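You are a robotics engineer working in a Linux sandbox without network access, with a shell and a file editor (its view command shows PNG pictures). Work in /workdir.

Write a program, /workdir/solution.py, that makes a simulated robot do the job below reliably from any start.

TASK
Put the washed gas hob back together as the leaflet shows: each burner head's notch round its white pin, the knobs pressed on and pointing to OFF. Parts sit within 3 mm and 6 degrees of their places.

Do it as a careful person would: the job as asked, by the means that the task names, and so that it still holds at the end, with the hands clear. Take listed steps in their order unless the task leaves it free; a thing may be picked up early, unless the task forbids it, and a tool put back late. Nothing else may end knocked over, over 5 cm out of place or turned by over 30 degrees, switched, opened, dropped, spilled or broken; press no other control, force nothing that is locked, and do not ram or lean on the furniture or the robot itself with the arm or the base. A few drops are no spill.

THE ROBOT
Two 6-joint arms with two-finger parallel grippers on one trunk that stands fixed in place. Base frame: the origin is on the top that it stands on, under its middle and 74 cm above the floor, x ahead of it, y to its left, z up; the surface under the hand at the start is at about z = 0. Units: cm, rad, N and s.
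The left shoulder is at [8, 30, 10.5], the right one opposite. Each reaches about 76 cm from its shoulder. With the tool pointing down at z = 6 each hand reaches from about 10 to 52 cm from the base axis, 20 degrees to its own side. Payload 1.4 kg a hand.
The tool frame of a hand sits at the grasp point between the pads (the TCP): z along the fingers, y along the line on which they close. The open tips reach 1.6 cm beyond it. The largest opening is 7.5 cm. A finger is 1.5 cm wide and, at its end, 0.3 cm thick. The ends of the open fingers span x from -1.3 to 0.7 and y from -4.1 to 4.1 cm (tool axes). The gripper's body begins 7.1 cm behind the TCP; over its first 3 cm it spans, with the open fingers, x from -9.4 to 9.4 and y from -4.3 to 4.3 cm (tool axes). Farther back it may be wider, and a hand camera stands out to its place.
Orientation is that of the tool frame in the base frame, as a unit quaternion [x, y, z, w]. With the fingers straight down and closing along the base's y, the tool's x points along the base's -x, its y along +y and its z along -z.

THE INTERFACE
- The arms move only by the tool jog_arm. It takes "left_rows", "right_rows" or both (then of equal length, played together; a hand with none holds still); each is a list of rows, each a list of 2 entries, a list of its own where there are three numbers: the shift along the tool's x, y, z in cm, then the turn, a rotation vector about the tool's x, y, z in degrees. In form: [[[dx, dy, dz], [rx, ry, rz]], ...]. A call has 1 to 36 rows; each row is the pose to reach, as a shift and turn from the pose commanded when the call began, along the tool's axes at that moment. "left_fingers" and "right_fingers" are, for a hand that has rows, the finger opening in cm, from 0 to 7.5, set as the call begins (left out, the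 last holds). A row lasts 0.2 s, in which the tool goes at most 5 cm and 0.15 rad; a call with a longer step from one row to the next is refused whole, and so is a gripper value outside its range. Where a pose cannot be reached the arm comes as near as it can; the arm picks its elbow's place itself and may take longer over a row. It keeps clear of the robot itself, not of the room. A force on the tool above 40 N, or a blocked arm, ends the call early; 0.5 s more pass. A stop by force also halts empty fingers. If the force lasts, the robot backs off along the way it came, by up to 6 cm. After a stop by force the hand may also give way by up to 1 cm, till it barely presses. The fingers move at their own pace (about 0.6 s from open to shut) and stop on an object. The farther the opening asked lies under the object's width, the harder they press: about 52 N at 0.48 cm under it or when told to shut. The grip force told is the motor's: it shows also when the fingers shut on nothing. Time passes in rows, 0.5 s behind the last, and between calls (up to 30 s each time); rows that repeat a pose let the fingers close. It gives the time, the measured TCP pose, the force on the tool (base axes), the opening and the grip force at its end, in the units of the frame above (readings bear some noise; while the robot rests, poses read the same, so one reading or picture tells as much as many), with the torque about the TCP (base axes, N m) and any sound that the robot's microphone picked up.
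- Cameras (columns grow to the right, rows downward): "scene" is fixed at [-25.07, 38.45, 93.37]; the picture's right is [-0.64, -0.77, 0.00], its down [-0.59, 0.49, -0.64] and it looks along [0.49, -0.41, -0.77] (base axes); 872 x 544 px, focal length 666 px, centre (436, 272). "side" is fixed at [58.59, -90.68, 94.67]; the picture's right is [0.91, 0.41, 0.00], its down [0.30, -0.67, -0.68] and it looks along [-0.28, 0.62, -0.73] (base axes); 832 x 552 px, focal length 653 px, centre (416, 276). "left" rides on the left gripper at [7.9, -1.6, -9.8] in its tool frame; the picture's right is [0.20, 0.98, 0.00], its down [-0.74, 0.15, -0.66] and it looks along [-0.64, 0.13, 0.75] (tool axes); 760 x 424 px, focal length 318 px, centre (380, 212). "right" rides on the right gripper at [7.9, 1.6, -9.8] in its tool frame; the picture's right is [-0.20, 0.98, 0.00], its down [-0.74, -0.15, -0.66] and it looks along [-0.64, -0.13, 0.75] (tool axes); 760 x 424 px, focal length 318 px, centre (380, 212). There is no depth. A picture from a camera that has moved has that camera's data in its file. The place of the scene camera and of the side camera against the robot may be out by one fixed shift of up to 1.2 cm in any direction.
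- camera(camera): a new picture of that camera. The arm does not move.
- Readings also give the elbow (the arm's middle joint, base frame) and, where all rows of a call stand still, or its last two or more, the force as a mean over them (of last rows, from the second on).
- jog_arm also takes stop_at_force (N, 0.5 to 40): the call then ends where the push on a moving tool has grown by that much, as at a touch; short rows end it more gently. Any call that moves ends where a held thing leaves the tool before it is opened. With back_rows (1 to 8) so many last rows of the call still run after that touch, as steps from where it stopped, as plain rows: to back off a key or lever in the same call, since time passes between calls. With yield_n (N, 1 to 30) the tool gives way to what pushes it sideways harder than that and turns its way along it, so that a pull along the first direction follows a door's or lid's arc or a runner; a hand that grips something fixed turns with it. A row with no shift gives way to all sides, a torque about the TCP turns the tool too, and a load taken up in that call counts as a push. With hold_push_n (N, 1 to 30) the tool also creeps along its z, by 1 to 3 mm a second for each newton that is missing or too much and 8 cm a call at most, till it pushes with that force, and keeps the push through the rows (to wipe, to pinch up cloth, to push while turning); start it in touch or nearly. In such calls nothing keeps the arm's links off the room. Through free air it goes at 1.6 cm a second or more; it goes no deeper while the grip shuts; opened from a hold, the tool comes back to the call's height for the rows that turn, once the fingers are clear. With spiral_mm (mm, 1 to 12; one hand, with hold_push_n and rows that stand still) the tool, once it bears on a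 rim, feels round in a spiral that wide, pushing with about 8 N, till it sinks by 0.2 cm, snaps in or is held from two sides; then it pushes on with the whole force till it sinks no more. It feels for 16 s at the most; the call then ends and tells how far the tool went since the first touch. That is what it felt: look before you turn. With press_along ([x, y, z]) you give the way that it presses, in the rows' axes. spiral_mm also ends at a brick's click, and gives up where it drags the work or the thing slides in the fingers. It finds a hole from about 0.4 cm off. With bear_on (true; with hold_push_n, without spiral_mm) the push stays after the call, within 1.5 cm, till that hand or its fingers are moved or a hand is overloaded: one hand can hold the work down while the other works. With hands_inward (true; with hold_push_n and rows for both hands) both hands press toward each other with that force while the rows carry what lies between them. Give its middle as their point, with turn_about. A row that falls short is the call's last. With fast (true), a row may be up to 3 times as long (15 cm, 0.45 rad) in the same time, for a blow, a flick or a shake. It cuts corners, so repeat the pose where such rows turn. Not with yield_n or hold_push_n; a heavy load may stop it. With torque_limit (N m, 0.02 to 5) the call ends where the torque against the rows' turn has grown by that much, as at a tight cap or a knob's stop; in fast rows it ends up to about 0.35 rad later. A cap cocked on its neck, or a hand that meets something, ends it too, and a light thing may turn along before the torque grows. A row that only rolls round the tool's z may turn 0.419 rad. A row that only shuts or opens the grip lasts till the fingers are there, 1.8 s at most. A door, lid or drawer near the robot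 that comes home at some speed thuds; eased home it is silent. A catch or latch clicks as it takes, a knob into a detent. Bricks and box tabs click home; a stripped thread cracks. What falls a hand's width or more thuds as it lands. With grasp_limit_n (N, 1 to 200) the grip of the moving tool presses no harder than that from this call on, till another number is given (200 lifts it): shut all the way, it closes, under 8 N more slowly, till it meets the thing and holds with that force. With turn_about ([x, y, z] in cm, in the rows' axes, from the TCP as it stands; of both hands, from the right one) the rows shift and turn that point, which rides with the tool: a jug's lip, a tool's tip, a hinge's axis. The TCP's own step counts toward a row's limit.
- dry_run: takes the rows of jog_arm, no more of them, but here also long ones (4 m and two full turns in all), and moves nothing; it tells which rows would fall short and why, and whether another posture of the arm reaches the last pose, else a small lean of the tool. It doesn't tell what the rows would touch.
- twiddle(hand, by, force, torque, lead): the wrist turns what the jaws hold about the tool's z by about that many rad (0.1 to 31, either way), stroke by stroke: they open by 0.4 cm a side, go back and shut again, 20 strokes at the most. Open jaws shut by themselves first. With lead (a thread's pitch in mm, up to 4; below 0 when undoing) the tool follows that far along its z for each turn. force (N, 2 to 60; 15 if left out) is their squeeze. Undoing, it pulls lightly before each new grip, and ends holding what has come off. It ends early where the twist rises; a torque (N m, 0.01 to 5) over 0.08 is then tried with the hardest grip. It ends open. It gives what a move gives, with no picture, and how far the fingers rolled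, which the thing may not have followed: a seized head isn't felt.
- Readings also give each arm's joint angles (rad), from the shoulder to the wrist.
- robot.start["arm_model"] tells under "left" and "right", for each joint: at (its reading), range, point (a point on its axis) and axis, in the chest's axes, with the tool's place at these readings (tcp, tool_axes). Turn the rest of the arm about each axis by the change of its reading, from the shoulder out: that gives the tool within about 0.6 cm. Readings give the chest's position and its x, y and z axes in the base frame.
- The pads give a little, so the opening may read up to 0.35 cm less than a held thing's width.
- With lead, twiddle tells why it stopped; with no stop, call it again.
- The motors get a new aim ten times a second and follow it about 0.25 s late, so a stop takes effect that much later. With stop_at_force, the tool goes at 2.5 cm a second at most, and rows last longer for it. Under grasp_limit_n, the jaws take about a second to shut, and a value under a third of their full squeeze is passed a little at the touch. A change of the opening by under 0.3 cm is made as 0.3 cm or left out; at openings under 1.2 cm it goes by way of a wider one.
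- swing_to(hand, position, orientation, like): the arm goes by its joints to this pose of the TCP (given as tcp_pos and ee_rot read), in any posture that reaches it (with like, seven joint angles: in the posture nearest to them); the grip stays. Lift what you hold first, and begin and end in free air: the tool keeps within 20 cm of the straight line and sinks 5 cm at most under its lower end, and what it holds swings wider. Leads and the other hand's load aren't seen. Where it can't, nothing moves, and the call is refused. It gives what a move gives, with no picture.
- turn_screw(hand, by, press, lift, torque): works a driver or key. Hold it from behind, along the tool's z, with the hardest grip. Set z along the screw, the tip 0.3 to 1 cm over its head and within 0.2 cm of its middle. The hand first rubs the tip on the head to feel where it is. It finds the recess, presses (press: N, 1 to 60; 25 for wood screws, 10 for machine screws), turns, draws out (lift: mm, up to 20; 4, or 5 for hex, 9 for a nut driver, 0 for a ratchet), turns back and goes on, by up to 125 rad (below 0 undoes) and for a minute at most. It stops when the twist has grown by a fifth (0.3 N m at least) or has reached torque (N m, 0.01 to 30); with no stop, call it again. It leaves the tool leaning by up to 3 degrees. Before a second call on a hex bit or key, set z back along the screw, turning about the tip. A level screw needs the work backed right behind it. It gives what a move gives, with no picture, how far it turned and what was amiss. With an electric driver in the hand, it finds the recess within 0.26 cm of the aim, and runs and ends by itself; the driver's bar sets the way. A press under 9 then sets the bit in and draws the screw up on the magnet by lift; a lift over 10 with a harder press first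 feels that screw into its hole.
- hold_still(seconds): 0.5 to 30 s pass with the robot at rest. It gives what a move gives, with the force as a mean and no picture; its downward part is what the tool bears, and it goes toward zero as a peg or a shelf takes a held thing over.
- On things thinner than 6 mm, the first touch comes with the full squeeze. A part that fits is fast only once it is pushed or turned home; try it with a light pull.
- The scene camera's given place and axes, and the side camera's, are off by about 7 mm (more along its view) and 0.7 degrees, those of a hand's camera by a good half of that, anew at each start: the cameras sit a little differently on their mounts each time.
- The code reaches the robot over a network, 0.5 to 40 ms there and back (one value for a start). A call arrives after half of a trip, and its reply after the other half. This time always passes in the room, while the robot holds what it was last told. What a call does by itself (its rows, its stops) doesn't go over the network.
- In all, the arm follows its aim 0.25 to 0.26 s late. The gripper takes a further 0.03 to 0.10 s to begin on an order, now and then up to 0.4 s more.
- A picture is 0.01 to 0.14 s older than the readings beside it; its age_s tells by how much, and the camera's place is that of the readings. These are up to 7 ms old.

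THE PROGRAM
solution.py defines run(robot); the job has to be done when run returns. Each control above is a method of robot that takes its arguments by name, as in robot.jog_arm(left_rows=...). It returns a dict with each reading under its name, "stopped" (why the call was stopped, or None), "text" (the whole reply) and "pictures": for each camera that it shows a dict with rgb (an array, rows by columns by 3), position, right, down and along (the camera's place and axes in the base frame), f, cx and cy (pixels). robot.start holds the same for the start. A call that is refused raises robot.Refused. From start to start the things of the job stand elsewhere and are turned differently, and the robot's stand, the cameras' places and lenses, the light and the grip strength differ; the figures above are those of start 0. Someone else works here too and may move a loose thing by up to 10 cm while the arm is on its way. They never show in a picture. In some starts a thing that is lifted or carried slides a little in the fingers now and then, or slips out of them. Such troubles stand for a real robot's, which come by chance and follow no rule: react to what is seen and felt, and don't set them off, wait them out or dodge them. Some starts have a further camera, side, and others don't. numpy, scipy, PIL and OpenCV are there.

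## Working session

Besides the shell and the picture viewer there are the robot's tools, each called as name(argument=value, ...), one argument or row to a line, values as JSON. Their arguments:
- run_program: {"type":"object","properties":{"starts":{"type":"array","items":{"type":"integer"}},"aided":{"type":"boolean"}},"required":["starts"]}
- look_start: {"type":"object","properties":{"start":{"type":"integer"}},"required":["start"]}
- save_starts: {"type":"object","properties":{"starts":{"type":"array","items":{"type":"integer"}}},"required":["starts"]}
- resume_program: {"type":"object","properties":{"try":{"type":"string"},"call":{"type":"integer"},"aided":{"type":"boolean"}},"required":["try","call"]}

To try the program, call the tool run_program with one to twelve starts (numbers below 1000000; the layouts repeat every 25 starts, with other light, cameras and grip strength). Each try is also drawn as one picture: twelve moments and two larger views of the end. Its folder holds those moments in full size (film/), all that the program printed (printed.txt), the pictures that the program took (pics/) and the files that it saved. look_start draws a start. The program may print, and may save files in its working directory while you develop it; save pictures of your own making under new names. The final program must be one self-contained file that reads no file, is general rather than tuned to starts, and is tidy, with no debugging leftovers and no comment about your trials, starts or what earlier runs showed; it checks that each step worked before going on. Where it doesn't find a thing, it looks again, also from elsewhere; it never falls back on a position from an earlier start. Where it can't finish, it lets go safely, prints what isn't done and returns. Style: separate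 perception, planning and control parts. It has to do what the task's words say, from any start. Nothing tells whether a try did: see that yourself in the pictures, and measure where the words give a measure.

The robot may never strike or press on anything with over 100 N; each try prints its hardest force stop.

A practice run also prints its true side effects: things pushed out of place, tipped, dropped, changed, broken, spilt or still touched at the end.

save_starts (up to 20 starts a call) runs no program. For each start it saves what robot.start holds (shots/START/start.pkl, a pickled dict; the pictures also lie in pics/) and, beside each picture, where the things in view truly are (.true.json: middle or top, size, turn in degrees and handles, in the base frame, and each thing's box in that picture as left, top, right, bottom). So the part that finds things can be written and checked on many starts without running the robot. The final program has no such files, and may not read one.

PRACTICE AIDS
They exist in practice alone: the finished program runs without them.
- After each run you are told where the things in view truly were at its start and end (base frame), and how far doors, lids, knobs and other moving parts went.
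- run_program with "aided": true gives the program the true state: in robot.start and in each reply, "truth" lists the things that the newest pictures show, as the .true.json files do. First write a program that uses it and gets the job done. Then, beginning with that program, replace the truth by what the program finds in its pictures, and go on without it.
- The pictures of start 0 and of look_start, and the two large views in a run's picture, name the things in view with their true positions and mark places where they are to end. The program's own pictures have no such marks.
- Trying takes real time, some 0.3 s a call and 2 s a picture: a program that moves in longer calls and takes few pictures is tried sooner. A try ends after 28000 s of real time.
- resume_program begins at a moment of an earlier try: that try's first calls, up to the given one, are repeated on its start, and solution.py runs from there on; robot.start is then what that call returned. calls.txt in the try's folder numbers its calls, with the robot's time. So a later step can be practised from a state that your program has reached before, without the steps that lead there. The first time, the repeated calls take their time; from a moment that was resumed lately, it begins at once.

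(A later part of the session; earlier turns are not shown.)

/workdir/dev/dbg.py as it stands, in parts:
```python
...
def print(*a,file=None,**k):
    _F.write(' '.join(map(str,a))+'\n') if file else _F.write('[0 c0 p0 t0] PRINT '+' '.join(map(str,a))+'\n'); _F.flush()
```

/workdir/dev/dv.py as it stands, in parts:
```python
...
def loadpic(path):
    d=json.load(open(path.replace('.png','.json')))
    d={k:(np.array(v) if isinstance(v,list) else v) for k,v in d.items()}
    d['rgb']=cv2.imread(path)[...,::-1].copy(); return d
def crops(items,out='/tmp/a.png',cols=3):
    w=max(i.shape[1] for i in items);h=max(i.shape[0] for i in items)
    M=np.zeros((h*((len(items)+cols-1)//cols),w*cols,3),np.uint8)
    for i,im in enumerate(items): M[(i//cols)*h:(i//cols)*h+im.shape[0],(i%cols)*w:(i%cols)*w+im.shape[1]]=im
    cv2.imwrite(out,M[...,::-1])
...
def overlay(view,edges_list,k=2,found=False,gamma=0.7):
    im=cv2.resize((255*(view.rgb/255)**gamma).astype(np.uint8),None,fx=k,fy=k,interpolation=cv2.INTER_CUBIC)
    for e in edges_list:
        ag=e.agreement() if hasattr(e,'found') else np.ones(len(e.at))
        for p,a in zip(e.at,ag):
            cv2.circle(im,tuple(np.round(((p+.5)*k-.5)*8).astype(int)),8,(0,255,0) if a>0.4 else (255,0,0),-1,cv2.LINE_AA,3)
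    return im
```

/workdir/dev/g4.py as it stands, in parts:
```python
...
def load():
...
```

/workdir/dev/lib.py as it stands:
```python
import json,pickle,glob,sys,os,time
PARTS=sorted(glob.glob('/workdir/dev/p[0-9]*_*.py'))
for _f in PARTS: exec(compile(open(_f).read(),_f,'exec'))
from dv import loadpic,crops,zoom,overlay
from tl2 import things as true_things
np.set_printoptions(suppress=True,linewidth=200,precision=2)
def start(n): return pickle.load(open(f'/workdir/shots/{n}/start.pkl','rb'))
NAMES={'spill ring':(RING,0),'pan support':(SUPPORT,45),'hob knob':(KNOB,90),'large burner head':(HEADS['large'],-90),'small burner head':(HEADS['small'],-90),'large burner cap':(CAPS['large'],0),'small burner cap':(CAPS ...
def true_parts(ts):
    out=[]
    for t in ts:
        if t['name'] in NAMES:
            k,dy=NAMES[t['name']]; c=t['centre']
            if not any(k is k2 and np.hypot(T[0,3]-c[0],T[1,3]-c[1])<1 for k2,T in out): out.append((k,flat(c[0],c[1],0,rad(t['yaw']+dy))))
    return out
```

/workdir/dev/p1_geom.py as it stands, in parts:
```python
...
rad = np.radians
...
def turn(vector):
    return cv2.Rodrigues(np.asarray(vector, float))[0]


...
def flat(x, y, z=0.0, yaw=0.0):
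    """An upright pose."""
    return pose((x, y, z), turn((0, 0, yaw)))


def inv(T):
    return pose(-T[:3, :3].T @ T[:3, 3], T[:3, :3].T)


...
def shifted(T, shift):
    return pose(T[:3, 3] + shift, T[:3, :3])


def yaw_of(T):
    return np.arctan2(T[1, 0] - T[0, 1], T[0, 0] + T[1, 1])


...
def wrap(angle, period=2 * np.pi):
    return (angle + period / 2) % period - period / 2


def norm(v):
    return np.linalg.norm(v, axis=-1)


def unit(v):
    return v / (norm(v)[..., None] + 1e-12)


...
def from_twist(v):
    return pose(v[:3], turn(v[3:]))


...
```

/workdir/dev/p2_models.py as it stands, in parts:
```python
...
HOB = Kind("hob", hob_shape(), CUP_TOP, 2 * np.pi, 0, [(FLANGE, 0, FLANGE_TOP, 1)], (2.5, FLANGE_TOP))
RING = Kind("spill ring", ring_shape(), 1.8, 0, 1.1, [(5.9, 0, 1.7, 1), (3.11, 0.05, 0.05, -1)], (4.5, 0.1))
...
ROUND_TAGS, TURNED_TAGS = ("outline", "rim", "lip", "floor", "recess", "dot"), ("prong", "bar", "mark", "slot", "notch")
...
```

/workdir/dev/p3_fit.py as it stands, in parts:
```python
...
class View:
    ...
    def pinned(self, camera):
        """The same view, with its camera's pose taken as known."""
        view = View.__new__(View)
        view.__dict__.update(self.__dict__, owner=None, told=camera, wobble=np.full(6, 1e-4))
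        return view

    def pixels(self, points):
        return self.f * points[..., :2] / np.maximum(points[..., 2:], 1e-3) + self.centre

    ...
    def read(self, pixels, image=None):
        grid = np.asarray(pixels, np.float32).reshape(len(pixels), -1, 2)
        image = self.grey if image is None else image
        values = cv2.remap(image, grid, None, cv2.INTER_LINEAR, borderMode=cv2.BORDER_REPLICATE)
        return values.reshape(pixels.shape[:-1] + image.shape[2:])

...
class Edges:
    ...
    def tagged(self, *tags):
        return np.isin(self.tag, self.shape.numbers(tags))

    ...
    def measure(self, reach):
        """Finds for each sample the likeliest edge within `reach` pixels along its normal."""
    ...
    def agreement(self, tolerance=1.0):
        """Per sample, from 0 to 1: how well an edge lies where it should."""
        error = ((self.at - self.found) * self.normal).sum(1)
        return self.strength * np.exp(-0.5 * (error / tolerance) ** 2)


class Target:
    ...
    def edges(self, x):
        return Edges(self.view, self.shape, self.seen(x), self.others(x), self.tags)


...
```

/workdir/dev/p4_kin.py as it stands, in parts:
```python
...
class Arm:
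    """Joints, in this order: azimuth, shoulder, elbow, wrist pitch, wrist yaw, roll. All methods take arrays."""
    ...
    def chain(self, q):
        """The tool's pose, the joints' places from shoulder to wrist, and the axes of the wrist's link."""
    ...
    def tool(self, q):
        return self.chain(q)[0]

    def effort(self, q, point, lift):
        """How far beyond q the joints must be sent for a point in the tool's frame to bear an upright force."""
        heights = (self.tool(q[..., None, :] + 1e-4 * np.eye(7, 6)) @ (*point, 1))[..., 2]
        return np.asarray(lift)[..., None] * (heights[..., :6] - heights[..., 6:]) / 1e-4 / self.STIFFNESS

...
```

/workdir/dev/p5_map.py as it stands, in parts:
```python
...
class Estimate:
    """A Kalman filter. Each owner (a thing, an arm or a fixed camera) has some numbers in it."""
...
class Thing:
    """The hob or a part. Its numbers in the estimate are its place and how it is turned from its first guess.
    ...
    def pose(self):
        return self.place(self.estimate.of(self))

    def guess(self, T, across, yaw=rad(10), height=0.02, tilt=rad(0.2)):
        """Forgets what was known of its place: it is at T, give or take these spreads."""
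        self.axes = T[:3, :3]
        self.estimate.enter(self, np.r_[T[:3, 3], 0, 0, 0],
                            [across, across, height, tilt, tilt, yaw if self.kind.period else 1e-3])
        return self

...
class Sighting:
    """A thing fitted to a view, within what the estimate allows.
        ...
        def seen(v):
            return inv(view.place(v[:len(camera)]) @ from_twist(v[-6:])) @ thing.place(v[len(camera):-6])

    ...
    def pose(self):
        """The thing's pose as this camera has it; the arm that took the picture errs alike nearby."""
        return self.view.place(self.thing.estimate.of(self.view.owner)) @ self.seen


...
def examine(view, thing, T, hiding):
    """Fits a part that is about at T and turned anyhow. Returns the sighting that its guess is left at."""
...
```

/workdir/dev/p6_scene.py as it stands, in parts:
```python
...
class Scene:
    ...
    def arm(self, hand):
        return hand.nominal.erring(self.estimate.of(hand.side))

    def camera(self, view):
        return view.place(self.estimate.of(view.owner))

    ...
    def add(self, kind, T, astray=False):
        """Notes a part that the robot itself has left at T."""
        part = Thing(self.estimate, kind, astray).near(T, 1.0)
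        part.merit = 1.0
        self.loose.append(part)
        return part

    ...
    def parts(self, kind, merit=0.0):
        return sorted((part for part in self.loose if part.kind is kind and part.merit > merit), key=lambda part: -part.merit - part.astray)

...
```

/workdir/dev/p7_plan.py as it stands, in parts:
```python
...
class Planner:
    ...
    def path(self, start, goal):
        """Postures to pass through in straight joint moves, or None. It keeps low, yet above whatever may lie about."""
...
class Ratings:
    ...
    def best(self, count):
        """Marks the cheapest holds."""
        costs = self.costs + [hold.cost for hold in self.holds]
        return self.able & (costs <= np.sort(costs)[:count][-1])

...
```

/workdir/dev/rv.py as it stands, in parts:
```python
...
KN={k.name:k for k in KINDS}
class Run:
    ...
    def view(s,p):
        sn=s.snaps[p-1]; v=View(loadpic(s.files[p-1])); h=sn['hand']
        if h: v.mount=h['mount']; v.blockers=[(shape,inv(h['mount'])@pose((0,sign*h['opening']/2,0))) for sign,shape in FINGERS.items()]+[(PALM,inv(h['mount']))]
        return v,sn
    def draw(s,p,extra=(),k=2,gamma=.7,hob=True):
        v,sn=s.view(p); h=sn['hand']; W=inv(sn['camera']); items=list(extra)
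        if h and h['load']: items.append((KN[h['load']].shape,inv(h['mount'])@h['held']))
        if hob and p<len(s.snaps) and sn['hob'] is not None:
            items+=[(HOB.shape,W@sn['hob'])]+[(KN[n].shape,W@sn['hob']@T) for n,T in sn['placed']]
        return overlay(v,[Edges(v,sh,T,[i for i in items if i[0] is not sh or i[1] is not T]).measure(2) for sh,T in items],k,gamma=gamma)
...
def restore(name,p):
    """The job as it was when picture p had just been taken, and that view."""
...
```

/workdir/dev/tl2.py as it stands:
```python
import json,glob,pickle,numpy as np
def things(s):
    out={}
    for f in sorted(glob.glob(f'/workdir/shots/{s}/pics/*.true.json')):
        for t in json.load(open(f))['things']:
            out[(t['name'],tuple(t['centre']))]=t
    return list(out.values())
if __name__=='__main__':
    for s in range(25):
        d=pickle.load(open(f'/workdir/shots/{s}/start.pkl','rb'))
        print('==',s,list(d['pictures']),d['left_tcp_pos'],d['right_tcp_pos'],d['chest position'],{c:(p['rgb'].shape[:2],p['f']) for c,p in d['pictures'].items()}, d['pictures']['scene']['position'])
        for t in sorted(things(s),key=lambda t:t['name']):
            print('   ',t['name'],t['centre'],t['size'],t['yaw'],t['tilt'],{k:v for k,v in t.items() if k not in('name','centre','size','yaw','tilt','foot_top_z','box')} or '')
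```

```bash
cd /workdir/dev; cat > s15.py <<'E'
from rv import *
import re
for n in sys.argv[1:]:
    L=open(f'/workdir/runs/{n}/trace.txt').read().split('\n'); r=Run(n); out=[]; done=set()
    for l in L:
        m=re.match(r'\[\d+ c\d+ p(\d+) t\d+\] +(watch (.*) sc|MISHAP in watch the (.*) isn|hob sc)',l)
        if not m or m[1] in done: continue
        done.add(m[1]); p=int(m[1]); sn=r.snaps[p-1]
        if not sn['hand'] or sn['hob'] is None: continue
        j,v=restore(n,p); sc=j.scene; cam=sc.camera(v); tip=cam@inv(v.mount); pv=v.pinned(cam); h=sc.hands[v.owner]
        if m[2]=='hob sc':
            t=Thing(Estimate(),HOB); s0=Sighting(v,sc.hob,sc.placed,hiding=sc.hiding(v,sc.hob))
            s=Sighting(pv,t.guess(cam@s0.seen,1,rad(2),1,rad(2)),sc.placed,hiding=sc.hiding(v,sc.hob),start=cam@s0.seen)
            if s.score<.7 or s.fit.count<200: continue
            out.append(dict(side=v.owner,q=v.q,mount=v.mount,seen=s.seen,kind='hob',true=sc.hob.pose,load=h.load and h.load.weight or 0,other=[x.q for x in sc.hands.values() if x is not h][0],aim=h.aim,p=p)); continue
        kind=KN[m[3] or m[4]]
        part=min(sc.parts(kind),key=lambda q:norm(q.pose[:2,3]-tip[:2,3]))
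        if part.astray: continue
        hiding,before=sc.hiding(v,part),part.pose; best=None
        for dz in (0,.5,-.5,1,-1):
            t=Thing(Estimate(),kind,True); ray=unit(before[:3,3]-cam[:3,3])
            s=Sighting(pv,t.guess(shifted(before,ray*dz/ray[2]),1.5,height=.4,tilt=rad(1.5)),hiding=hiding,tags=ROUND_TAGS)
            t.near=lambda T,a,t=t: t.guess(T,a,height=.6,tilt=rad(2.5))
            s=examine(pv,t,s.pose,hiding)
            if best is None or s.score>best[0]: best=(s.score,s.seen)
            if best[0]>.8: break
        tr=[q for k,q in true_parts(j.truth) if k is kind]
        if tr and best[0]>.72: out.append(dict(side=v.owner,q=v.q,mount=v.mount,seen=best[1],kind=kind.name,true=min(tr,key=lambda q:norm((q-before)[:3,3])),load=0,other=[x.q for x in sc.hands.values() if x is not h][0],aim=h.aim,p=p))
    pickle.dump(out,open(f'/tmp/obs_{n}.pkl','wb')); print(n,len(out))
E
(python3 s15.py 019_start14 019_start15 019_start17 > /tmp/o1 & python3 s15.py 019_start18 019_start21 019_start23 > /tmp/o2; wait); cat /tmp/o1 /tmp/o2
cat > s16.py <<'E'
from lib import *
from scipy.optimize import least_squares
def model(arm,o,P):
    q=o['q']+P['off']
    if 'grav' in P:
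        T,pl,R=arm.chain(o['q']); r=lambda a,b: np.hypot(*(b-arm.base)[:2])*np.sign(((b-arm.base)[:2])@[np.cos(q[0]),np.sin(q[0])])-np.hypot(*(a-arm.base)[:2])*np.sign(((a-arm.base)[:2])@[np.cos(q[0]),np.sin(q[0])])
        hand=(T@(0,0,-10,1))[:3]
        q=q+np.r_[0,P['grav'][0]*(r(pl[0],hand)+r(pl[0],pl[1]))/40,P['grav'][1]*r(pl[1],hand)/25,P['grav'][2]*r(pl[2],hand)/8,0,0]
    if 'gain' in P: q=q+P['gain']*o['q']
    if 'load' in P and o['load']: q=q-arm.effort(o['q'],(0,0,2),o['load'])*np.r_[0,P['load'][0],P['load'][0],[P['load'][1]]*3]
    T=arm.tool(q); B=pose(arm.base)
    if 'tilt' in P: T=B@pose((0,0,0),turn((*P['tilt'],0)))@inv(B)@T
    if 'tool' in P: T=T@from_twist(P['tool'])
    return shifted(T,P['base'])@o['mount']@o['seen']
SP={'off':rad([1,1.5,1.5,4,4,4]),'base':[2,2,1],'tilt':rad([2,2]),'grav':rad([2,2,2]),'gain':[.02]*6,'load':[1,1],'tool':[.3]*3+[rad(1)]*3}
for terms in (['off','base'],['off','base','tilt'],['off','base','grav'],['off','base','tilt','grav'],['off','base','tilt','gain'],['off','base','tilt','load'],['off','base','tilt','tool']):
    print('==',terms); allr=[]
    for f in sorted(glob.glob('/tmp/obs_*.pkl')):
        obs=pickle.load(open(f,'rb')); st=start(int(f.split('start')[1][:-4])%25); arms={s:Arm(st,s) for s in('left','right')}
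        sides=[s for s in arms if any(o['side']==s for o in obs)]; sp=np.concatenate([SP[t] for t in terms]); cuts=np.cumsum([len(SP[t]) for t in terms])[:-1]
        def res(x,raw=False):
            Ps={s:dict(zip(terms,np.split(x[3+i*len(sp):3+(i+1)*len(sp)]*sp,cuts))) for i,s in enumerate(sides)}; R=[]
            for o in obs:
                T=model(arms[o['side']],o,Ps[o['side']]); G=o['true']
                if o['kind']=='hob': G=flat(G[0,3]+x[0],G[1,3]+x[1],5,yaw_of(G)+x[2]/50)
                R.append(np.r_[(T-G)[:3,3],np.degrees(T[:2,2])*(0.3 if 'cap' in o['kind'] or 'knob' in o['kind'] else 1),np.degrees(wrap(yaw_of(T)-yaw_of(G))) if o['kind']=='hob' else 0])
            R=np.array(R)
            return (R,Ps) if raw else np.r_[(R/[.1,.1,.1,.3,.3,.3]).ravel(),x*.7]
        x=least_squares(res,np.zeros(3+len(sp)*len(sides)),loss='soft_l1',max_nfev=12).x; R,Ps=res(x,True); allr.append(R)
        if len(terms)>2:
            s=max(sides,key=lambda s:sum(o['side']==s for o in obs))
            print('  ',f[13:-4],s,{t:(np.degrees(v) if t in('off','tilt','grav') else v*(100 if t=='gain' else 1)).round(1).tolist() for t,v in Ps[s].items() if t in terms[-1:] or len(terms)==3 and terms[2]=='tilt'})
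    R=np.concatenate(allr); print('  rms',np.sqrt((R**2).mean(0)),'q90',np.quantile(abs(R),.9,axis=0),'max',abs(R).max(0))
E
python3 s16.py
```

```text
019_start14 72
019_start15 63
019_start17 50
019_start18 38
019_start21 77
019_start23 70
== ['off', 'base']
  rms [0.14 0.12 0.22 0.48 0.47 0.18] q90 [0.21 0.2  0.34 0.85 0.87 0.27] max [0.74 0.43 1.02 1.65 1.68 1.68]
== ['off', 'base', 'tilt']
   start14 right {'off': [0.2, 0.9, 0.7, 0.3, -0.8, -0.3], 'base': [0.6, 0.1, -0.1], 'tilt': [0.2, -1.0]}
   start15 right {'off': [-0.6, 0.8, 0.2, 0.4, 1.9, 0.2], 'base': [0.4, -0.2, -0.2], 'tilt': [-0.0, -0.8]}
   start17 left {'off': [-0.1, 1.2, 0.3, -0.6, 0.4, -0.4], 'base': [0.1, -0.1, -0.2], 'tilt': [-0.1, -1.5]}
   start18 left {'off': [-0.2, 1.2, 1.5, 1.1, 1.3, -1.8], 'base': [1.3, -0.1, -0.0], 'tilt': [-0.2, -1.5]}
   start21 right {'off': [-0.2, 0.7, -0.6, 2.4, 0.7, -4.1], 'base': [0.8, 0.2, -0.5], 'tilt': [0.1, -0.5]}
   start23 right {'off': [0.4, 1.1, 0.4, -1.5, -0.9, 2.4], 'base': [-0.2, -0.1, -0.1], 'tilt': [-0.0, -1.3]}
  rms [0.14 0.12 0.06 0.23 0.26 0.18] q90 [0.21 0.19 0.1  0.38 0.34 0.26] max [0.74 0.43 0.26 1.52 1.41 1.7 ]
== ['off', 'base', 'grav']
   start14 right {'grav': [0.3, 0.2, 0.4]}
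   start15 right {'grav': [0.4, 0.4, -0.3]}
   start17 left {'grav': [0.6, 0.0, 0.6]}
   start18 left {'grav': [0.5, 1.7, -0.4]}
   start21 right {'grav': [0.3, -0.6, 0.3]}
   start23 right {'grav': [0.7, 1.4, -0.3]}
  rms [0.13 0.12 0.19 0.44 0.48 0.18] q90 [0.2  0.18 0.31 0.84 0.84 0.28] max [0.76 0.47 0.99 1.56 1.72 1.68]
== ['off', 'base', 'tilt', 'grav']
   start14 right {'grav': [0.0, -0.3, 0.5]}
   start15 right {'grav': [0.1, -0.3, 0.1]}
   start17 left {'grav': [0.3, -0.1, 0.4]}
   start18 left {'grav': [0.3, 0.3, 0.1]}
   start21 right {'grav': [0.1, -0.4, 0.2]}
   start23 right {'grav': [0.3, -0.6, 0.3]}
  rms [0.13 0.12 0.05 0.22 0.23 0.18] q90 [0.2  0.18 0.08 0.36 0.29 0.25] max [0.75 0.45 0.2  1.45 1.42 1.7 ]
== ['off', 'base', 'tilt', 'gain']
   start14 right {'gain': [-0.1, 0.1, -0.1, -1.1, -0.1, -0.8]}
   start15 right {'gain': [0.1, 0.4, 0.2, -0.4, -1.5, -0.0]}
   start17 left {'gain': [-0.1, 0.2, -0.4, -0.8, -0.6, 0.0]}
   start18 left {'gain': [0.1, 0.2, -0.4, -0.9, -0.9, -0.1]}
   start21 right {'gain': [-0.3, 0.5, 0.3, -0.3, -0.1, -0.1]}
   start23 right {'gain': [-0.1, 0.4, -0.1, -0.4, -1.8, -0.3]}
  rms [0.12 0.11 0.05 0.21 0.24 0.17] q90 [0.19 0.18 0.08 0.34 0.27 0.25] max [0.73 0.37 0.21 1.46 1.62 1.63]
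== ['off', 'base', 'tilt', 'load']
   start14 right {'load': [-0.1, 0.4]}
   start15 right {'load': [-0.1, 0.3]}
   start17 left {'load': [-0.0, 0.3]}
   start18 left {'load': [-0.1, -0.0]}
   start21 right {'load': [-0.0, 0.0]}
   start23 right {'load': [-0.1, 0.3]}
  rms [0.12 0.12 0.05 0.23 0.26 0.17] q90 [0.19 0.2  0.09 0.37 0.32 0.26] max [0.74 0.41 0.2  1.5  1.63 1.69]
== ['off', 'base', 'tilt', 'tool']
   start14 right {'tool': [-0.2, -0.0, -0.3, -0.0, 0.0, 0.0]}
   start15 right {'tool': [-0.0, -0.1, -0.0, 0.0, 0.0, 0.0]}
   start17 left {'tool': [-0.1, -0.0, -0.6, -0.0, 0.0, -0.0]}
   start18 left {'tool': [0.0, -0.0, -0.3, -0.0, 0.0, -0.0]}
   start21 right {'tool': [-0.1, -0.1, -0.0, 0.0, 0.0, -0.0]}
   start23 right {'tool': [0.0, 0.1, -0.2, -0.0, 0.0, 0.0]}
  rms [0.12 0.11 0.05 0.22 0.22 0.17] q90 [0.2  0.17 0.08 0.34 0.27 0.25] max [0.64 0.36 0.24 1.55 1.35 1.66]
```

```bash
cd /workdir/dev; sed -n 110,160p p4_kin.py; grep -n "\.base\|\.chain\|\.ideal\|\.links(" p[5-9]*.py | head -20; sed -i "s/s=max(sides,key=lambda s:sum(o\['side'\]==s for o in obs))/s=sides[0]; print('      ',[(s,sum(o['side']==s for o in obs),np.degrees(Ps[s].get('tilt',0)).round(1),Ps[s]['base'].round(1)) for s in sides])/; s/^for terms in .*/for terms in (['off','base','tilt'],):/" s16.py; python3 s16.py | grep "\[("
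```

```text
        """The joints for tool poses, and by how many cm the arm could still stretch (below 0: out of reach)."""
        wrist = T[..., :3, 3] - T[..., :3, :3] @ self.HAND - self.base
        azimuth = np.arctan2(wrist[..., 1], wrist[..., 0])
        local = turns(2, -azimuth) @ T[..., :3, :3] @ self.TOOL.T
        pitch = wrap(np.arctan2(-local[..., 2, 0], local[..., 0, 0]) - np.pi / 2) + np.pi / 2
        yaw = np.arcsin(np.clip(local[..., 1, 0], -1, 1))
        roll = np.arctan2(-local[..., 1, 2], local[..., 1, 1])
        shoulder, elbow, stretch = self.bend(norm(wrist[..., :2]) - self.WRIST[0] * np.cos(pitch) - self.SHOULDER[0],
                                             wrist[..., 2] + self.WRIST[0] * np.sin(pitch) - self.SHOULDER[2])
        return np.stack([azimuth, shoulder, elbow, pitch - shoulder - elbow, yaw, roll], -1) - self.offsets, stretch

    def room(self, q):
        """How far the joints are from the nearest end of a range."""
        return np.minimum(q - self.low, self.high - q).min(-1)

    def links(self, q):
        """The arm down to the gripper's body, as rods: (one end, other end, radius)."""
        T, (shoulder, elbow, fore, wrist), axes = self.chain(q)
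        bend = elbow + turns(2, q[..., 0]) @ turns(1, q[..., 1] + q[..., 2]) @ (3.0, 0, 5.0)
        palm = T[..., :3, 3] + T[..., :3, :3] @ (-4.4, 0, -11.5)
        return [(shoulder, elbow, 3.9), (elbow, bend, 5.0), (bend, fore, 3.9), (fore, wrist, 4.6),
                (wrist, wrist + axes @ (0, 0, 5.5), 3.9), (wrist, palm, 4.8)]

    def leeway(self, q, opening, load):
        """How far the hand and its load, given as spheres, stay from where the robot is in its own way."""
        arm, mirror = self.ideal, (1, -np.sign(self.base[1]), 1)
        paired = np.r_[self.FINGER_GUARDS + (0, opening / 2, 0, 0), self.SIDE_GUARDS]
        spheres = np.r_[paired, paired * (1, -1, 1, 1), self.PALM_GUARDS * (*mirror, 1), load - (0, 0, 0, 1)]
        T, (shoulder, *_), _ = arm.chain(q)
        hand, turret = carried(T, spheres), turns(2, q[..., 0])
        near = [rod.distance((hand - arm.base) @ turret * mirror) for rod in self.TURRET_RODS]
        near.append(self.UPPER_ROD.distance((hand - shoulder[..., None, :]) @ turret @ turns(1, q[..., 1]) * mirror))
        links, radii = link_spheres(arm.links(q)[2:])
        points, other = np.concatenate([hand, links], -2), arm.base * (1, -1, 1)
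        fixed = [rod.distance(points) for rod in self.MAST_RODS] + [self.COLUMN_ROD.distance(points - other)]
        fixed += [self.FOOT_ROD.distance(points - base) for base in (arm.base, other)]
        return np.minimum((np.min(near, axis=0) - spheres[:, 3]).min(-1),
                          (np.min(fixed, axis=0) - np.r_[spheres[:, 3], radii + 0.5]).min(-1))

    def body(self, q, whole=True):
        """The arm as it hides things and stands in the way; if not whole, then only up to the elbow."""
        rods = [(self.base + 3 * UP, self.base + 9 * UP, 4.8)] + self.links(q)
        rods += [(*apply(self.tool(q), ends), radius) for *ends, radius in self.HAND_RODS]
        plate = Block.box((-3.9, 3.9), (-10.2, 10.2), (0, 0.6), pose(self.base))
        return Shape([plate] + [Rod(*rod) for rod in (rods if whole else rods[:2])])


p7_plan.py:48:        links, radii = link_spheres(self.arm.links(q))
p7_plan.py:119:        at = self.arm.base + np.c_[out * np.cos(rad(azimuth)), out * np.sin(rad(azimuth)), z]
p7_plan.py:239:    return np.array([rad(40) * np.sign(hand.nominal.base[1]), -0.7, 0.62, 1.35, 0, 0])
p7_plan.py:335:    strain = np.mean([np.square((norm(spots - hand.nominal.base) - 31) / 7) for hand in hands], axis=0)
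       [('left', 6, array([ 0.5, -0.6]), array([ 0.8,  0.5, -0.4])), ('right', 66, array([ 0.2, -1. ]), array([ 0.6,  0.1, -0.1]))]
       [('left', 14, array([ 0.1, -1.4]), array([ 0.5, -0. ,  0. ])), ('right', 49, array([-0. , -0.8]), array([ 0.4, -0.2, -0.2]))]
       [('left', 43, array([-0.1, -1.5]), array([ 0.1, -0.1, -0.2])), ('right', 7, array([ 0.8, -1.2]), array([ 0.5,  0.6, -0.5]))]
       [('left', 34, array([-0.2, -1.5]), array([ 1.3, -0.1, -0. ])), ('right', 4, array([-0.2, -0.7]), array([-0.6, -0. , -0.1]))]
       [('left', 13, array([ 0.1, -1.5]), array([ 1.1,  0.4, -0.4])), ('right', 64, array([ 0.1, -0.5]), array([ 0.8,  0.2, -0.5]))]
       [('right', 70, array([-0. , -1.3]), array([-0.2, -0.1, -0.1]))]
```

```bash
cd /workdir/dev; grep -n "" ../runs/019_start20/trace.txt | grep -B12 -A16 "held thing left" | cut -c1-190; grep -B12 -A12 "doesn't show well" ../runs/019_start17/trace.txt | cut -c1-170 | head -40
```

```text
48:[177 c82 p26 t118]   inspect (-0.04 -0.04 -0.06 | -0.5 -0.1 -0.0)
49:[177 c82 p26 t118] CONFIRMED the small burner's spill ring (-0.01 -0.01 0.00 | -0.0 -0.0 -0.0)
50:[177 c82 p26 t118] === serve the large burner's spill ring
51:[177 c82 p26 t118] engage right [-0.03  0.41 -0.98 -3.15 -0.61  3.53] [-0.59  0.2  -0.29]
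52:[182 c85 p27 t121]   watch spill ring sc 0.80 n 181 sur 2.3 (44.56 -48.50 -0.20 | 0.0 0.4 -0.0) in tool (2.00 -0.83 10.05 | 
53:[182 c85 p27 t121] pick right cost 1.1 lean 20 at [-0.04 -5.78  1.97] open 2.2
54:[182 c85 p27 t121] engage right [-0.    0.42 -0.98 -3.23 -0.63  3.57] [-0.6   0.17 -0.27]
55:[185 c88 p28 t123]   watch spill ring sc 0.79 n 148 sur 2.5 (44.70 -48.43 -0.18 | -0.1 0.5 0.1) in tool (2.02 5.80 5.96 | -6
56:[192 c91 p29 t130]   watch spill ring sc 0.63 n 168 sur 2.3 (44.67 -48.35 -0.17 | -0.2 0.5 0.1) in tool (0.61 5.71 1.89 | -6
57:[197 c94 p30 t133]     measure sc 0.54 n 168 sur 3.4 (0.46 -0.09 0.18 | 0.4 -0.4 -0.0)
58:[197 c94 p30 t133]   held vs plan (0.50 -0.11 0.17 | 0.3 -0.7 -0.1) width 0.27
59:[197 c94 p30 t133] insert the large burner's spill ring
60:[201 c95 p30 t136] STOPPED jog_arm stopped in row 6 (right hand): the held thing left the tool; the commanded pose is now the measured one
61:[201 c96 p30 t136] MISHAP in play the right arm was stopped (stopped in row 6 (right hand): the held thing left the tool; the commanded pose is now the measured one)
62:[0 c0 p0 t0] PRINT Trying again: the right arm was stopped (stopped in row 6 (right hand): the held thing left the tool; the commanded pose is now the measured one).
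63:[201 c96 p30 t136] RECOVER right spill ring w 0.0 at [ 37.44 -46.84  14.77]
64:[204 c99 p31 t138]     hob None
65:[207 c99 p31 t138] comb right lhe(16,-19)0.76 lca(30,-44)0.68 psu(47,-66)0.74 kkn(20,-37)0.84 psu(43,28)0.80 kkn(20,-10)0.71 she(12,-44)0.78 sca(18,22)0.81 sri(36,-52)0.83 sri*(66,-47)0.6
66:[207 c99 p31 t138] === serve the large burner's spill ring
67:[207 c99 p31 t138] MISHAP in locate what looked like a spill ring is out of reach
68:[0 c0 p0 t0] PRINT Trying again: what looked like a spill ring is out of reach.
69:[207 c99 p31 t138] RECOVER right None w 7.44 at [ 37.45 -46.79  14.73]
70:[207 c99 p31 t138] === serve the large burner's spill ring
71:[208 c99 p31 t138] engage right [-0.07  0.33 -0.97 -3.2  -0.52  3.53] [-0.57  0.22 -0.3 ]
72:[212 c102 p32 t142]   watch spill ring sc 0.85 n 151 sur 2.0 (35.96 -51.66 -0.15 | -0.0 0.3 -0.0) in tool (3.25 -0.45 9.22 | -
73:[212 c102 p32 t142] pick right cost 1.1 lean 20 at [-0.04  5.78  1.97] open 2.2
74:[212 c102 p32 t142] engage right [-0.07  0.34 -0.99 -3.2  -0.5   3.53] [-0.58  0.22 -0.29]
75:[216 c105 p33 t145]   watch spill ring sc 0.75 n 199 sur 1.9 (36.17 -51.52 -0.07 | -0.0 0.3 0.1) in tool (1.75 -5.41 5.70 | -
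76:[222 c108 p34 t151]   watch spill ring sc 0.63 n 187 sur 1.4 (36.11 -51.60 -0.06 | -0.2 0.5 0.0) in tool (0.68 -5.95 1.81 | -
77:[236 c111 p35 t154]     measure sc 0.46 n 166 sur 3.5 (0.33 0.28 0.31 | -0.1 0.5 0.0)
78:[236 c111 p35 t154]   held vs plan (0.27 0.18 0.36 | -0.2 0.6 -0.1) width 0.29
[2139 c299 p89 t640]     measure sc 0.82 n 183 sur 0.2 (0.01 -0.01 0.03 | 0.1 -0.2 0.0)
[2139 c299 p89 t640]   held vs plan (-0.03 -0.02 0.06 | -0.1 -0.1 0.2) width 0.78
[2139 c299 p89 t640] insert the small burner's pan support
[2147 c302 p90 t645]     hob sc 0.67 n 193 sur 0.6
[2147 c302 p90 t645]     measure sc 0.80 n 183 sur 0.2 (0.02 0.00 0.01 | 0.1 0.2 -0.1)
[2147 c302 p90 t645]   gauge (-0.19 -0.26 6.26 | -0.4 -0.6 0.1) lag [ 0.42 -0.04 -0.02] w 0.78
[2156 c305 p91 t652]     hob sc 0.59 n 278 sur 1.0
[2156 c305 p91 t652]     measure sc 0.75 n 182 sur 0.2 (-0.01 0.00 -0.01 | -0.0 -0.3 0.1)
[2156 c305 p91 t652]   gauge (-0.04 -0.12 2.49 | -0.2 -0.4 0.1) lag [ 0.11 -0.03  0.13] w 0.78
[2156 c305 p91 t652]   bear down 5
[2174 c310 p92 t666]     hob None
[2175 c310 p92 t666]     measure sc 0.73 n 141 sur 0.4 (0.01 0.03 0.02 | 0.3 0.7 -0.2)
[2175 c310 p92 t666] MISHAP in gauge the hob doesn't show well
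[0 c0 p0 t0] PRINT Trying again: the hob doesn't show well.
[2175 c310 p92 t666] RECOVER left pan support w 0.78 at [38.97 32.19 11.  ]
[2187 c311 p92 t671] put down 73 [[14. 60.]]
[2204 c315 p93 t687]     measure sc 0.82 n 183 sur 0.3 (-0.02 -0.01 -0.02 | -0.1 -0.6 0.0)
[2204 c315 p93 t687]   bear down 1
[2225 c322 p93 t707] === serve the large burner's pan support
[2225 c322 p93 t707] engage left [-0.19  0.84 -0.43 -0.26  0.62 -0.87] [-1.01  0.22 -0.06]
[2229 c325 p94 t709]   watch pan support sc 0.84 n 212 sur 4.9 (14.08 60.20 0.36 | -0.5 1.2 -100.9) in tool (1.35 -0.02 9.62 | 1
[2229 c325 p94 t709] pick left cost 1.2 lean 25 at [ 3.36 -0.    6.33] open 2.8
[2229 c325 p94 t709] engage left [-0.19  0.77 -0.37 -0.25  0.59 -0.88] [-0.99  0.22 -0.09]
[2233 c328 p95 t713]   watch pan support sc 0.85 n 199 sur 3.9 (14.14 60.17 0.34 | -0.5 1.3 -101.0) in tool (0.89 0.07 10.36 | 1
[2238 c331 p96 t719]   watch pan support sc 0.84 n 193 sur 3.7 (14.12 60.11 0.34 | -0.6 1.3 -101.0) in tool (-0.40 0.09 7.10 | 1
[2243 c334 p97 t723]     measure sc 0.82 n 182 sur 0.2 (0.03 -0.01 0.00 | -0.1 -0.2 0.1)
```

```bash
cd /workdir/dev; python3 - <<'E'
from rv import *
fs=sorted(glob.glob('../runs/019_start20/pics/*.png')); print([os.path.basename(f) for f in fs[30:38]])
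fs=[f for f in fs if not os.path.basename(f).startswith('000')]
ims=[loadpic(fs[p-1])['rgb'].astype(np.uint8)[::-1,::-1] for p in (30,31,32,33)]
r=Run('019_start17')
ims+=[r.view(91)[0].rgb.astype(np.uint8)[::-1,::-1],r.draw(92,k=1)[::-1,::-1]]
crops(ims,cols=2)
E
```

```text
['102_right.png', '105_right.png', '109_right.png', '112_right.png', '118_right.png', '121_right.png', '125_right.png', '128_right.png']
```

View /tmp/a.png

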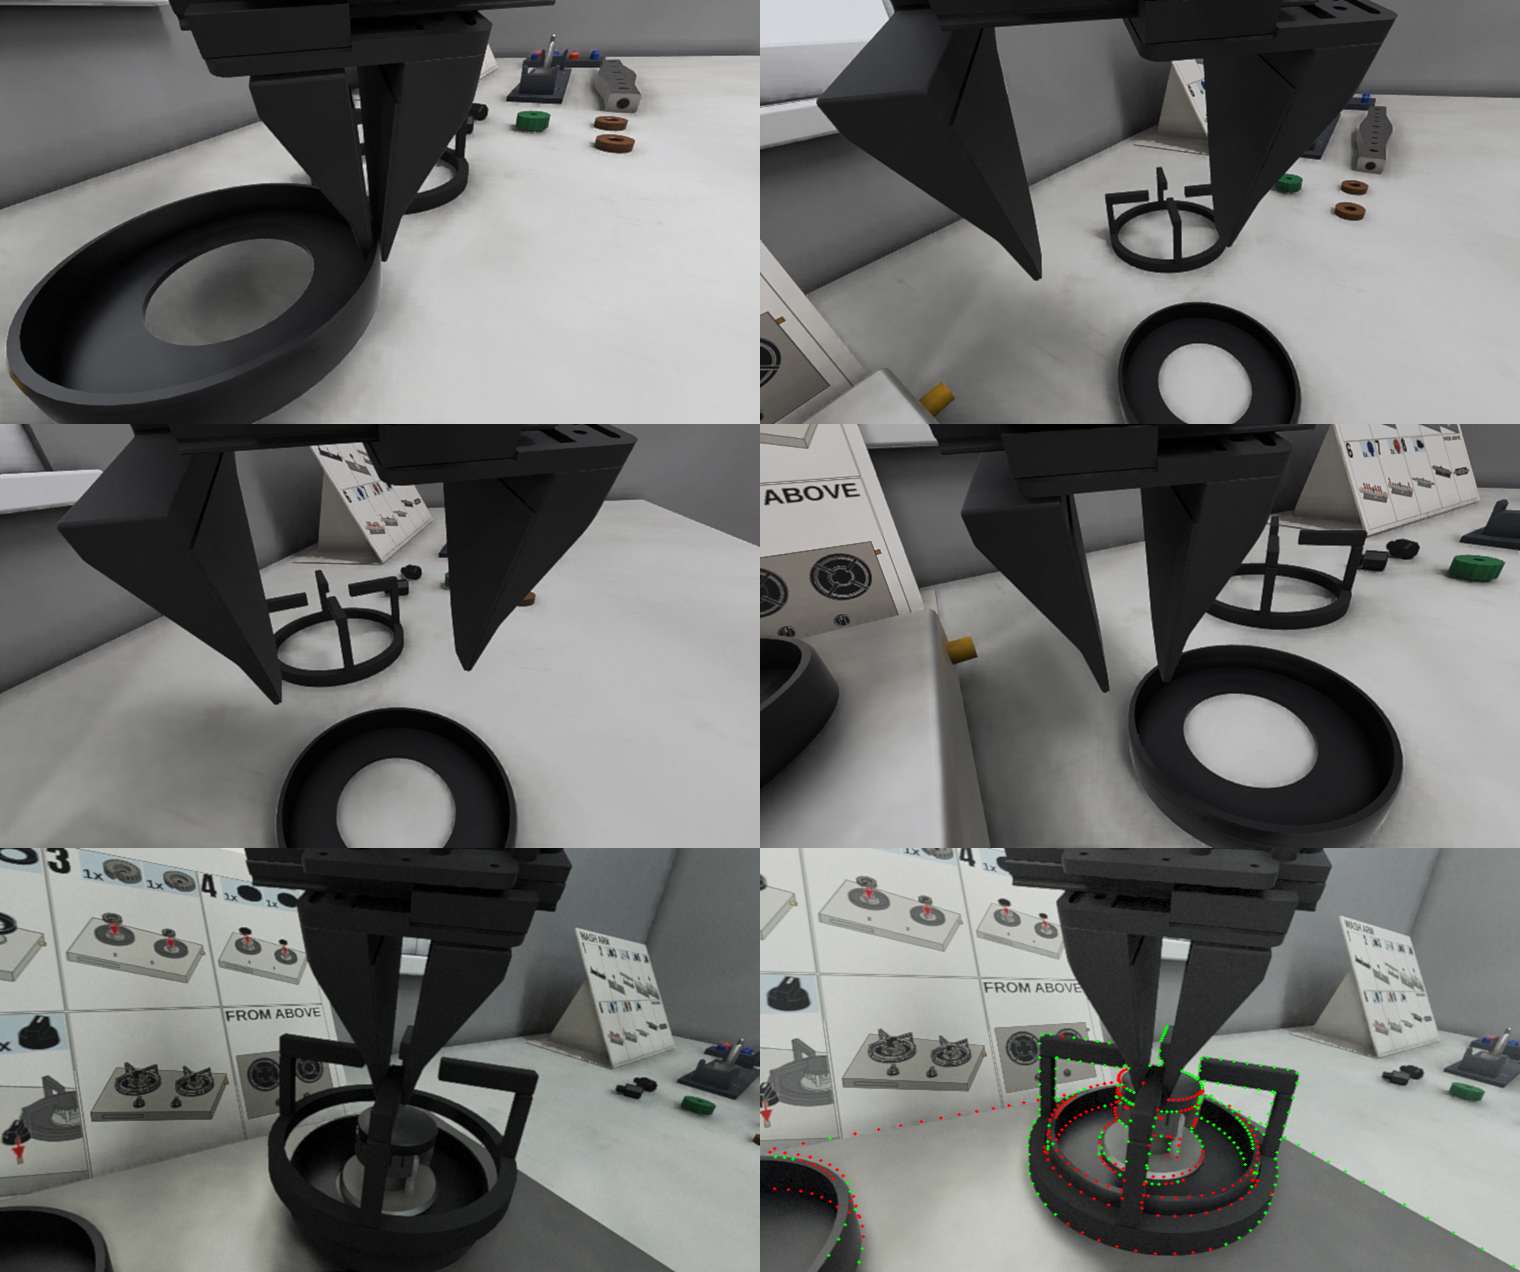

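```bash
cd /workdir/dev; grep -h "held vs plan\|watch spill" ../runs/019_start{14,15,17,18,21,23}/trace.txt | grep -A1 "watch spill" | grep -B1 "held vs" | cut -c1-140 | head -40; for s in 14 15 17 18 21 23; do grep -B1 "held vs plan" ../runs/019_start$s/trace.txt | head -5 | grep measure | cut -c1-110; done
```

```text
[758 c58 p20 t108]   watch spill ring sc 0.64 n 184 sur 1.1 (36.57 4.31 0.05 | 0.1 0.4 -0.0) in tool (0.41 -5.84 1.83 | 1
[766 c61 p21 t112]   held vs plan (0.22 0.19 -0.11 | 1.9 0.2 -0.0) width 0.19
--
[856 c88 p29 t173]   watch spill ring sc 0.56 n 161 sur 2.0 (50.52 -58.32 0.05 | -0.7 0.2 0.0) in tool (0.63 5.74 1.96 | -7
[863 c91 p30 t177]   held vs plan (0.07 -0.10 -0.02 | -1.3 -0.2 0.0) width 0.34
--
[106 c51 p17 t66]   watch spill ring sc 0.69 n 172 sur 1.7 (54.52 6.20 -0.01 | 0.1 0.1 -0.2) in tool (0.73 5.86 1.69 | -8
[112 c54 p18 t69]   held vs plan (-0.02 -0.18 -0.10 | -1.9 0.0 0.1) width 0.2
--
[800 c83 p26 t139]   watch spill ring sc 0.68 n 189 sur 1.4 (36.86 -50.82 0.05 | -0.4 0.4 -0.1) in tool (0.39 5.84 1.91 | -8
[808 c86 p27 t143]   held vs plan (0.22 -0.12 0.01 | -0.2 0.2 0.0) width 0.36
--
[105 c60 p20 t76]   watch spill ring sc 0.64 n 189 sur 1.3 (38.06 67.43 0.11 | 0.4 0.2 -0.0) in tool (0.61 -5.79 1.77 | 1
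[111 c63 p21 t79]   held vs plan (0.11 0.15 0.04 | 0.5 -0.3 0.1) width 0.3
--
[186 c90 p29 t126]   watch spill ring sc 0.68 n 191 sur 2.1 (27.23 11.99 -0.04 | -0.3 0.9 0.0) in tool (0.58 5.81 1.82 | -7
[193 c93 p30 t128]   held vs plan (0.57 -0.14 0.16 | 0.2 -0.3 0.1) width 0.28
--
[79 c40 p14 t49]   watch spill ring sc 0.61 n 186 sur 1.7 (43.11 69.24 0.07 | 0.4 0.3 0.2) in tool (0.62 5.96 1.73 | 0.
[85 c43 p15 t52]   held vs plan (-0.06 -0.13 -0.08 | -1.2 -0.5 0.1) width 0.21
--
[164 c73 p24 t102]   watch spill ring sc 0.67 n 185 sur 2.0 (36.49 11.86 -0.16 | -0.4 0.9 0.1) in tool (0.41 5.77 1.83 | -5
[170 c76 p25 t105]   held vs plan (0.18 -0.13 0.06 | -0.5 0.1 0.0) width 0.34
--
[232 c46 p16 t64]   watch spill ring sc 0.64 n 171 sur 1.5 (29.75 5.58 0.07 | 0.1 0.2 -0.2) in tool (0.43 -5.94 1.85 | 1
[241 c49 p17 t81]   held vs plan (0.07 0.18 -0.08 | 1.4 0.1 -0.0) width 0.23
--
[805 c76 p25 t137]   watch spill ring sc 0.62 n 169 sur 1.4 (38.20 -47.79 0.03 | -0.4 0.2 -0.0) in tool (0.59 5.91 1.84 | -5
[812 c79 p26 t142]   held vs plan (0.28 -0.12 0.23 | -1.5 -0.4 -0.0) width 0.26
--
[95 c46 p16 t60]   watch spill ring sc 0.65 n 166 sur 1.1 (38.39 -0.65 0.05 | 0.4 0.2 0.0) in tool (0.43 -5.85 1.77 | 1
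[102 c49 p17 t63]   held vs plan (0.44 0.13 0.13 | 0.1 0.1 0.0) width 0.34
--
[298 c76 p25 t122]   watch spill ring sc 0.67 n 186 sur 1.9 (34.01 -55.22 0.03 | -0.6 0.7 0.0) in tool (0.34 5.75 1.81 | -9
[304 c79 p26 t124]   held vs plan (0.29 -0.32 -0.05 | -0.9 -2.3 0.2) width 0.22
[766 c61 p21 t112]     measure sc 0.64 n 167 sur 2.2 (0.18 0.23 -0.11 | 1.8 0.2 0.0)
[863 c91 p30 t177]     measure sc 0.59 n 155 sur 1.0 (0.04 -0.13 0.03 | -1.0 0.2 -0.0)
[112 c54 p18 t69]     measure sc 0.66 n 154 sur 1.2 (0.11 -0.06 0.02 | -2.0 -0.1 -0.0)
[808 c86 p27 t143]     measure sc 0.66 n 183 sur 1.8 (0.21 -0.18 0.01 | -0.2 0.2 -0.0)
[111 c63 p21 t79]     measure sc 0.63 n 177 sur 1.4 (0.09 0.16 -0.08 | 0.6 0.0 0.0)
[193 c93 p30 t128]     measure sc 0.67 n 170 sur 4.4 (0.61 -0.16 0.20 | 0.6 -0.2 -0.0)
[85 c43 p15 t52]     measure sc 0.63 n 173 sur 1.5 (0.03 -0.18 -0.09 | -1.3 -0.6 -0.0)
[170 c76 p25 t105]     measure sc 0.58 n 166 sur 0.8 (0.04 -0.11 -0.03 | -0.5 0.3 -0.0)
[241 c49 p17 t81]     measure sc 0.62 n 169 sur 2.1 (0.13 0.25 -0.12 | 1.3 0.0 0.0)
[812 c79 p26 t142]     measure sc 0.42 n 172 sur 3.1 (0.33 -0.21 0.22 | -1.4 -0.4 -0.0)
[102 c49 p17 t63]     measure sc 0.64 n 166 sur 2.5 (0.31 0.19 0.05 | -0.1 0.4 0.0)
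[304 c79 p26 t124]     measure sc 0.48 n 177 sur 2.8 (0.26 -0.28 -0.09 | -0.7 -2.1 -0.0)
```

```bash
cd /workdir/dev; cat > s17.py <<'E'
from rv import *
ims=[]
for n,p in (('019_start14',29),('019_start17',30),('019_start21',26),('019_start23',26)):
    j,v=restore(n,p); sc=j.scene; h=sc.hands[v.owner]
    if h.load: s=measure(v,h.load,inv(v.mount)@h.held,.15,rad(2.5),sc.hiding(v,h))
    else:
        part=min(sc.parts(RING),key=lambda q:norm(q.pose[:2,3]-sc.camera(v)[:2,3])); s=Sighting(v,part,hiding=sc.hiding(v,part))
    e=s.fit.edges[0]; print(n,p,s.score,{t:(int(e.tagged(t).sum()),round(float(s.agreement(t)),2)) for t in RING.shape.tags})
    im=overlay(v,s.fit.edges,2,gamma=.5); c=2*v.pixels(s.seen[None,:3,3])[0].astype(int); x0=np.clip(c[0]-420,0,im.shape[1]-840)
    ims.append(im[:600,x0:x0+840][::-1,::-1])
crops(ims,cols=2)
E
python3 s17.py
```

```text
019_start14 29 0.5569905792403005 {'outline': (71, 0.39), 'rim': (44, 0.92), 'lip': (12, 0.9), 'floor': (34, 0.25)}
019_start17 30 0.6661733835087104 {'outline': (82, 0.63), 'rim': (49, 0.79), 'lip': (10, 0.86), 'floor': (29, 0.34)}
019_start21 26 0.4221029635266867 {'outline': (72, 0.37), 'rim': (54, 0.5), 'lip': (11, 0.47), 'floor': (35, 0.24)}
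019_start23 26 0.4778241304049456 {'outline': (77, 0.42), 'rim': (54, 0.44), 'lip': (11, 0.55), 'floor': (35, 0.46)}
```

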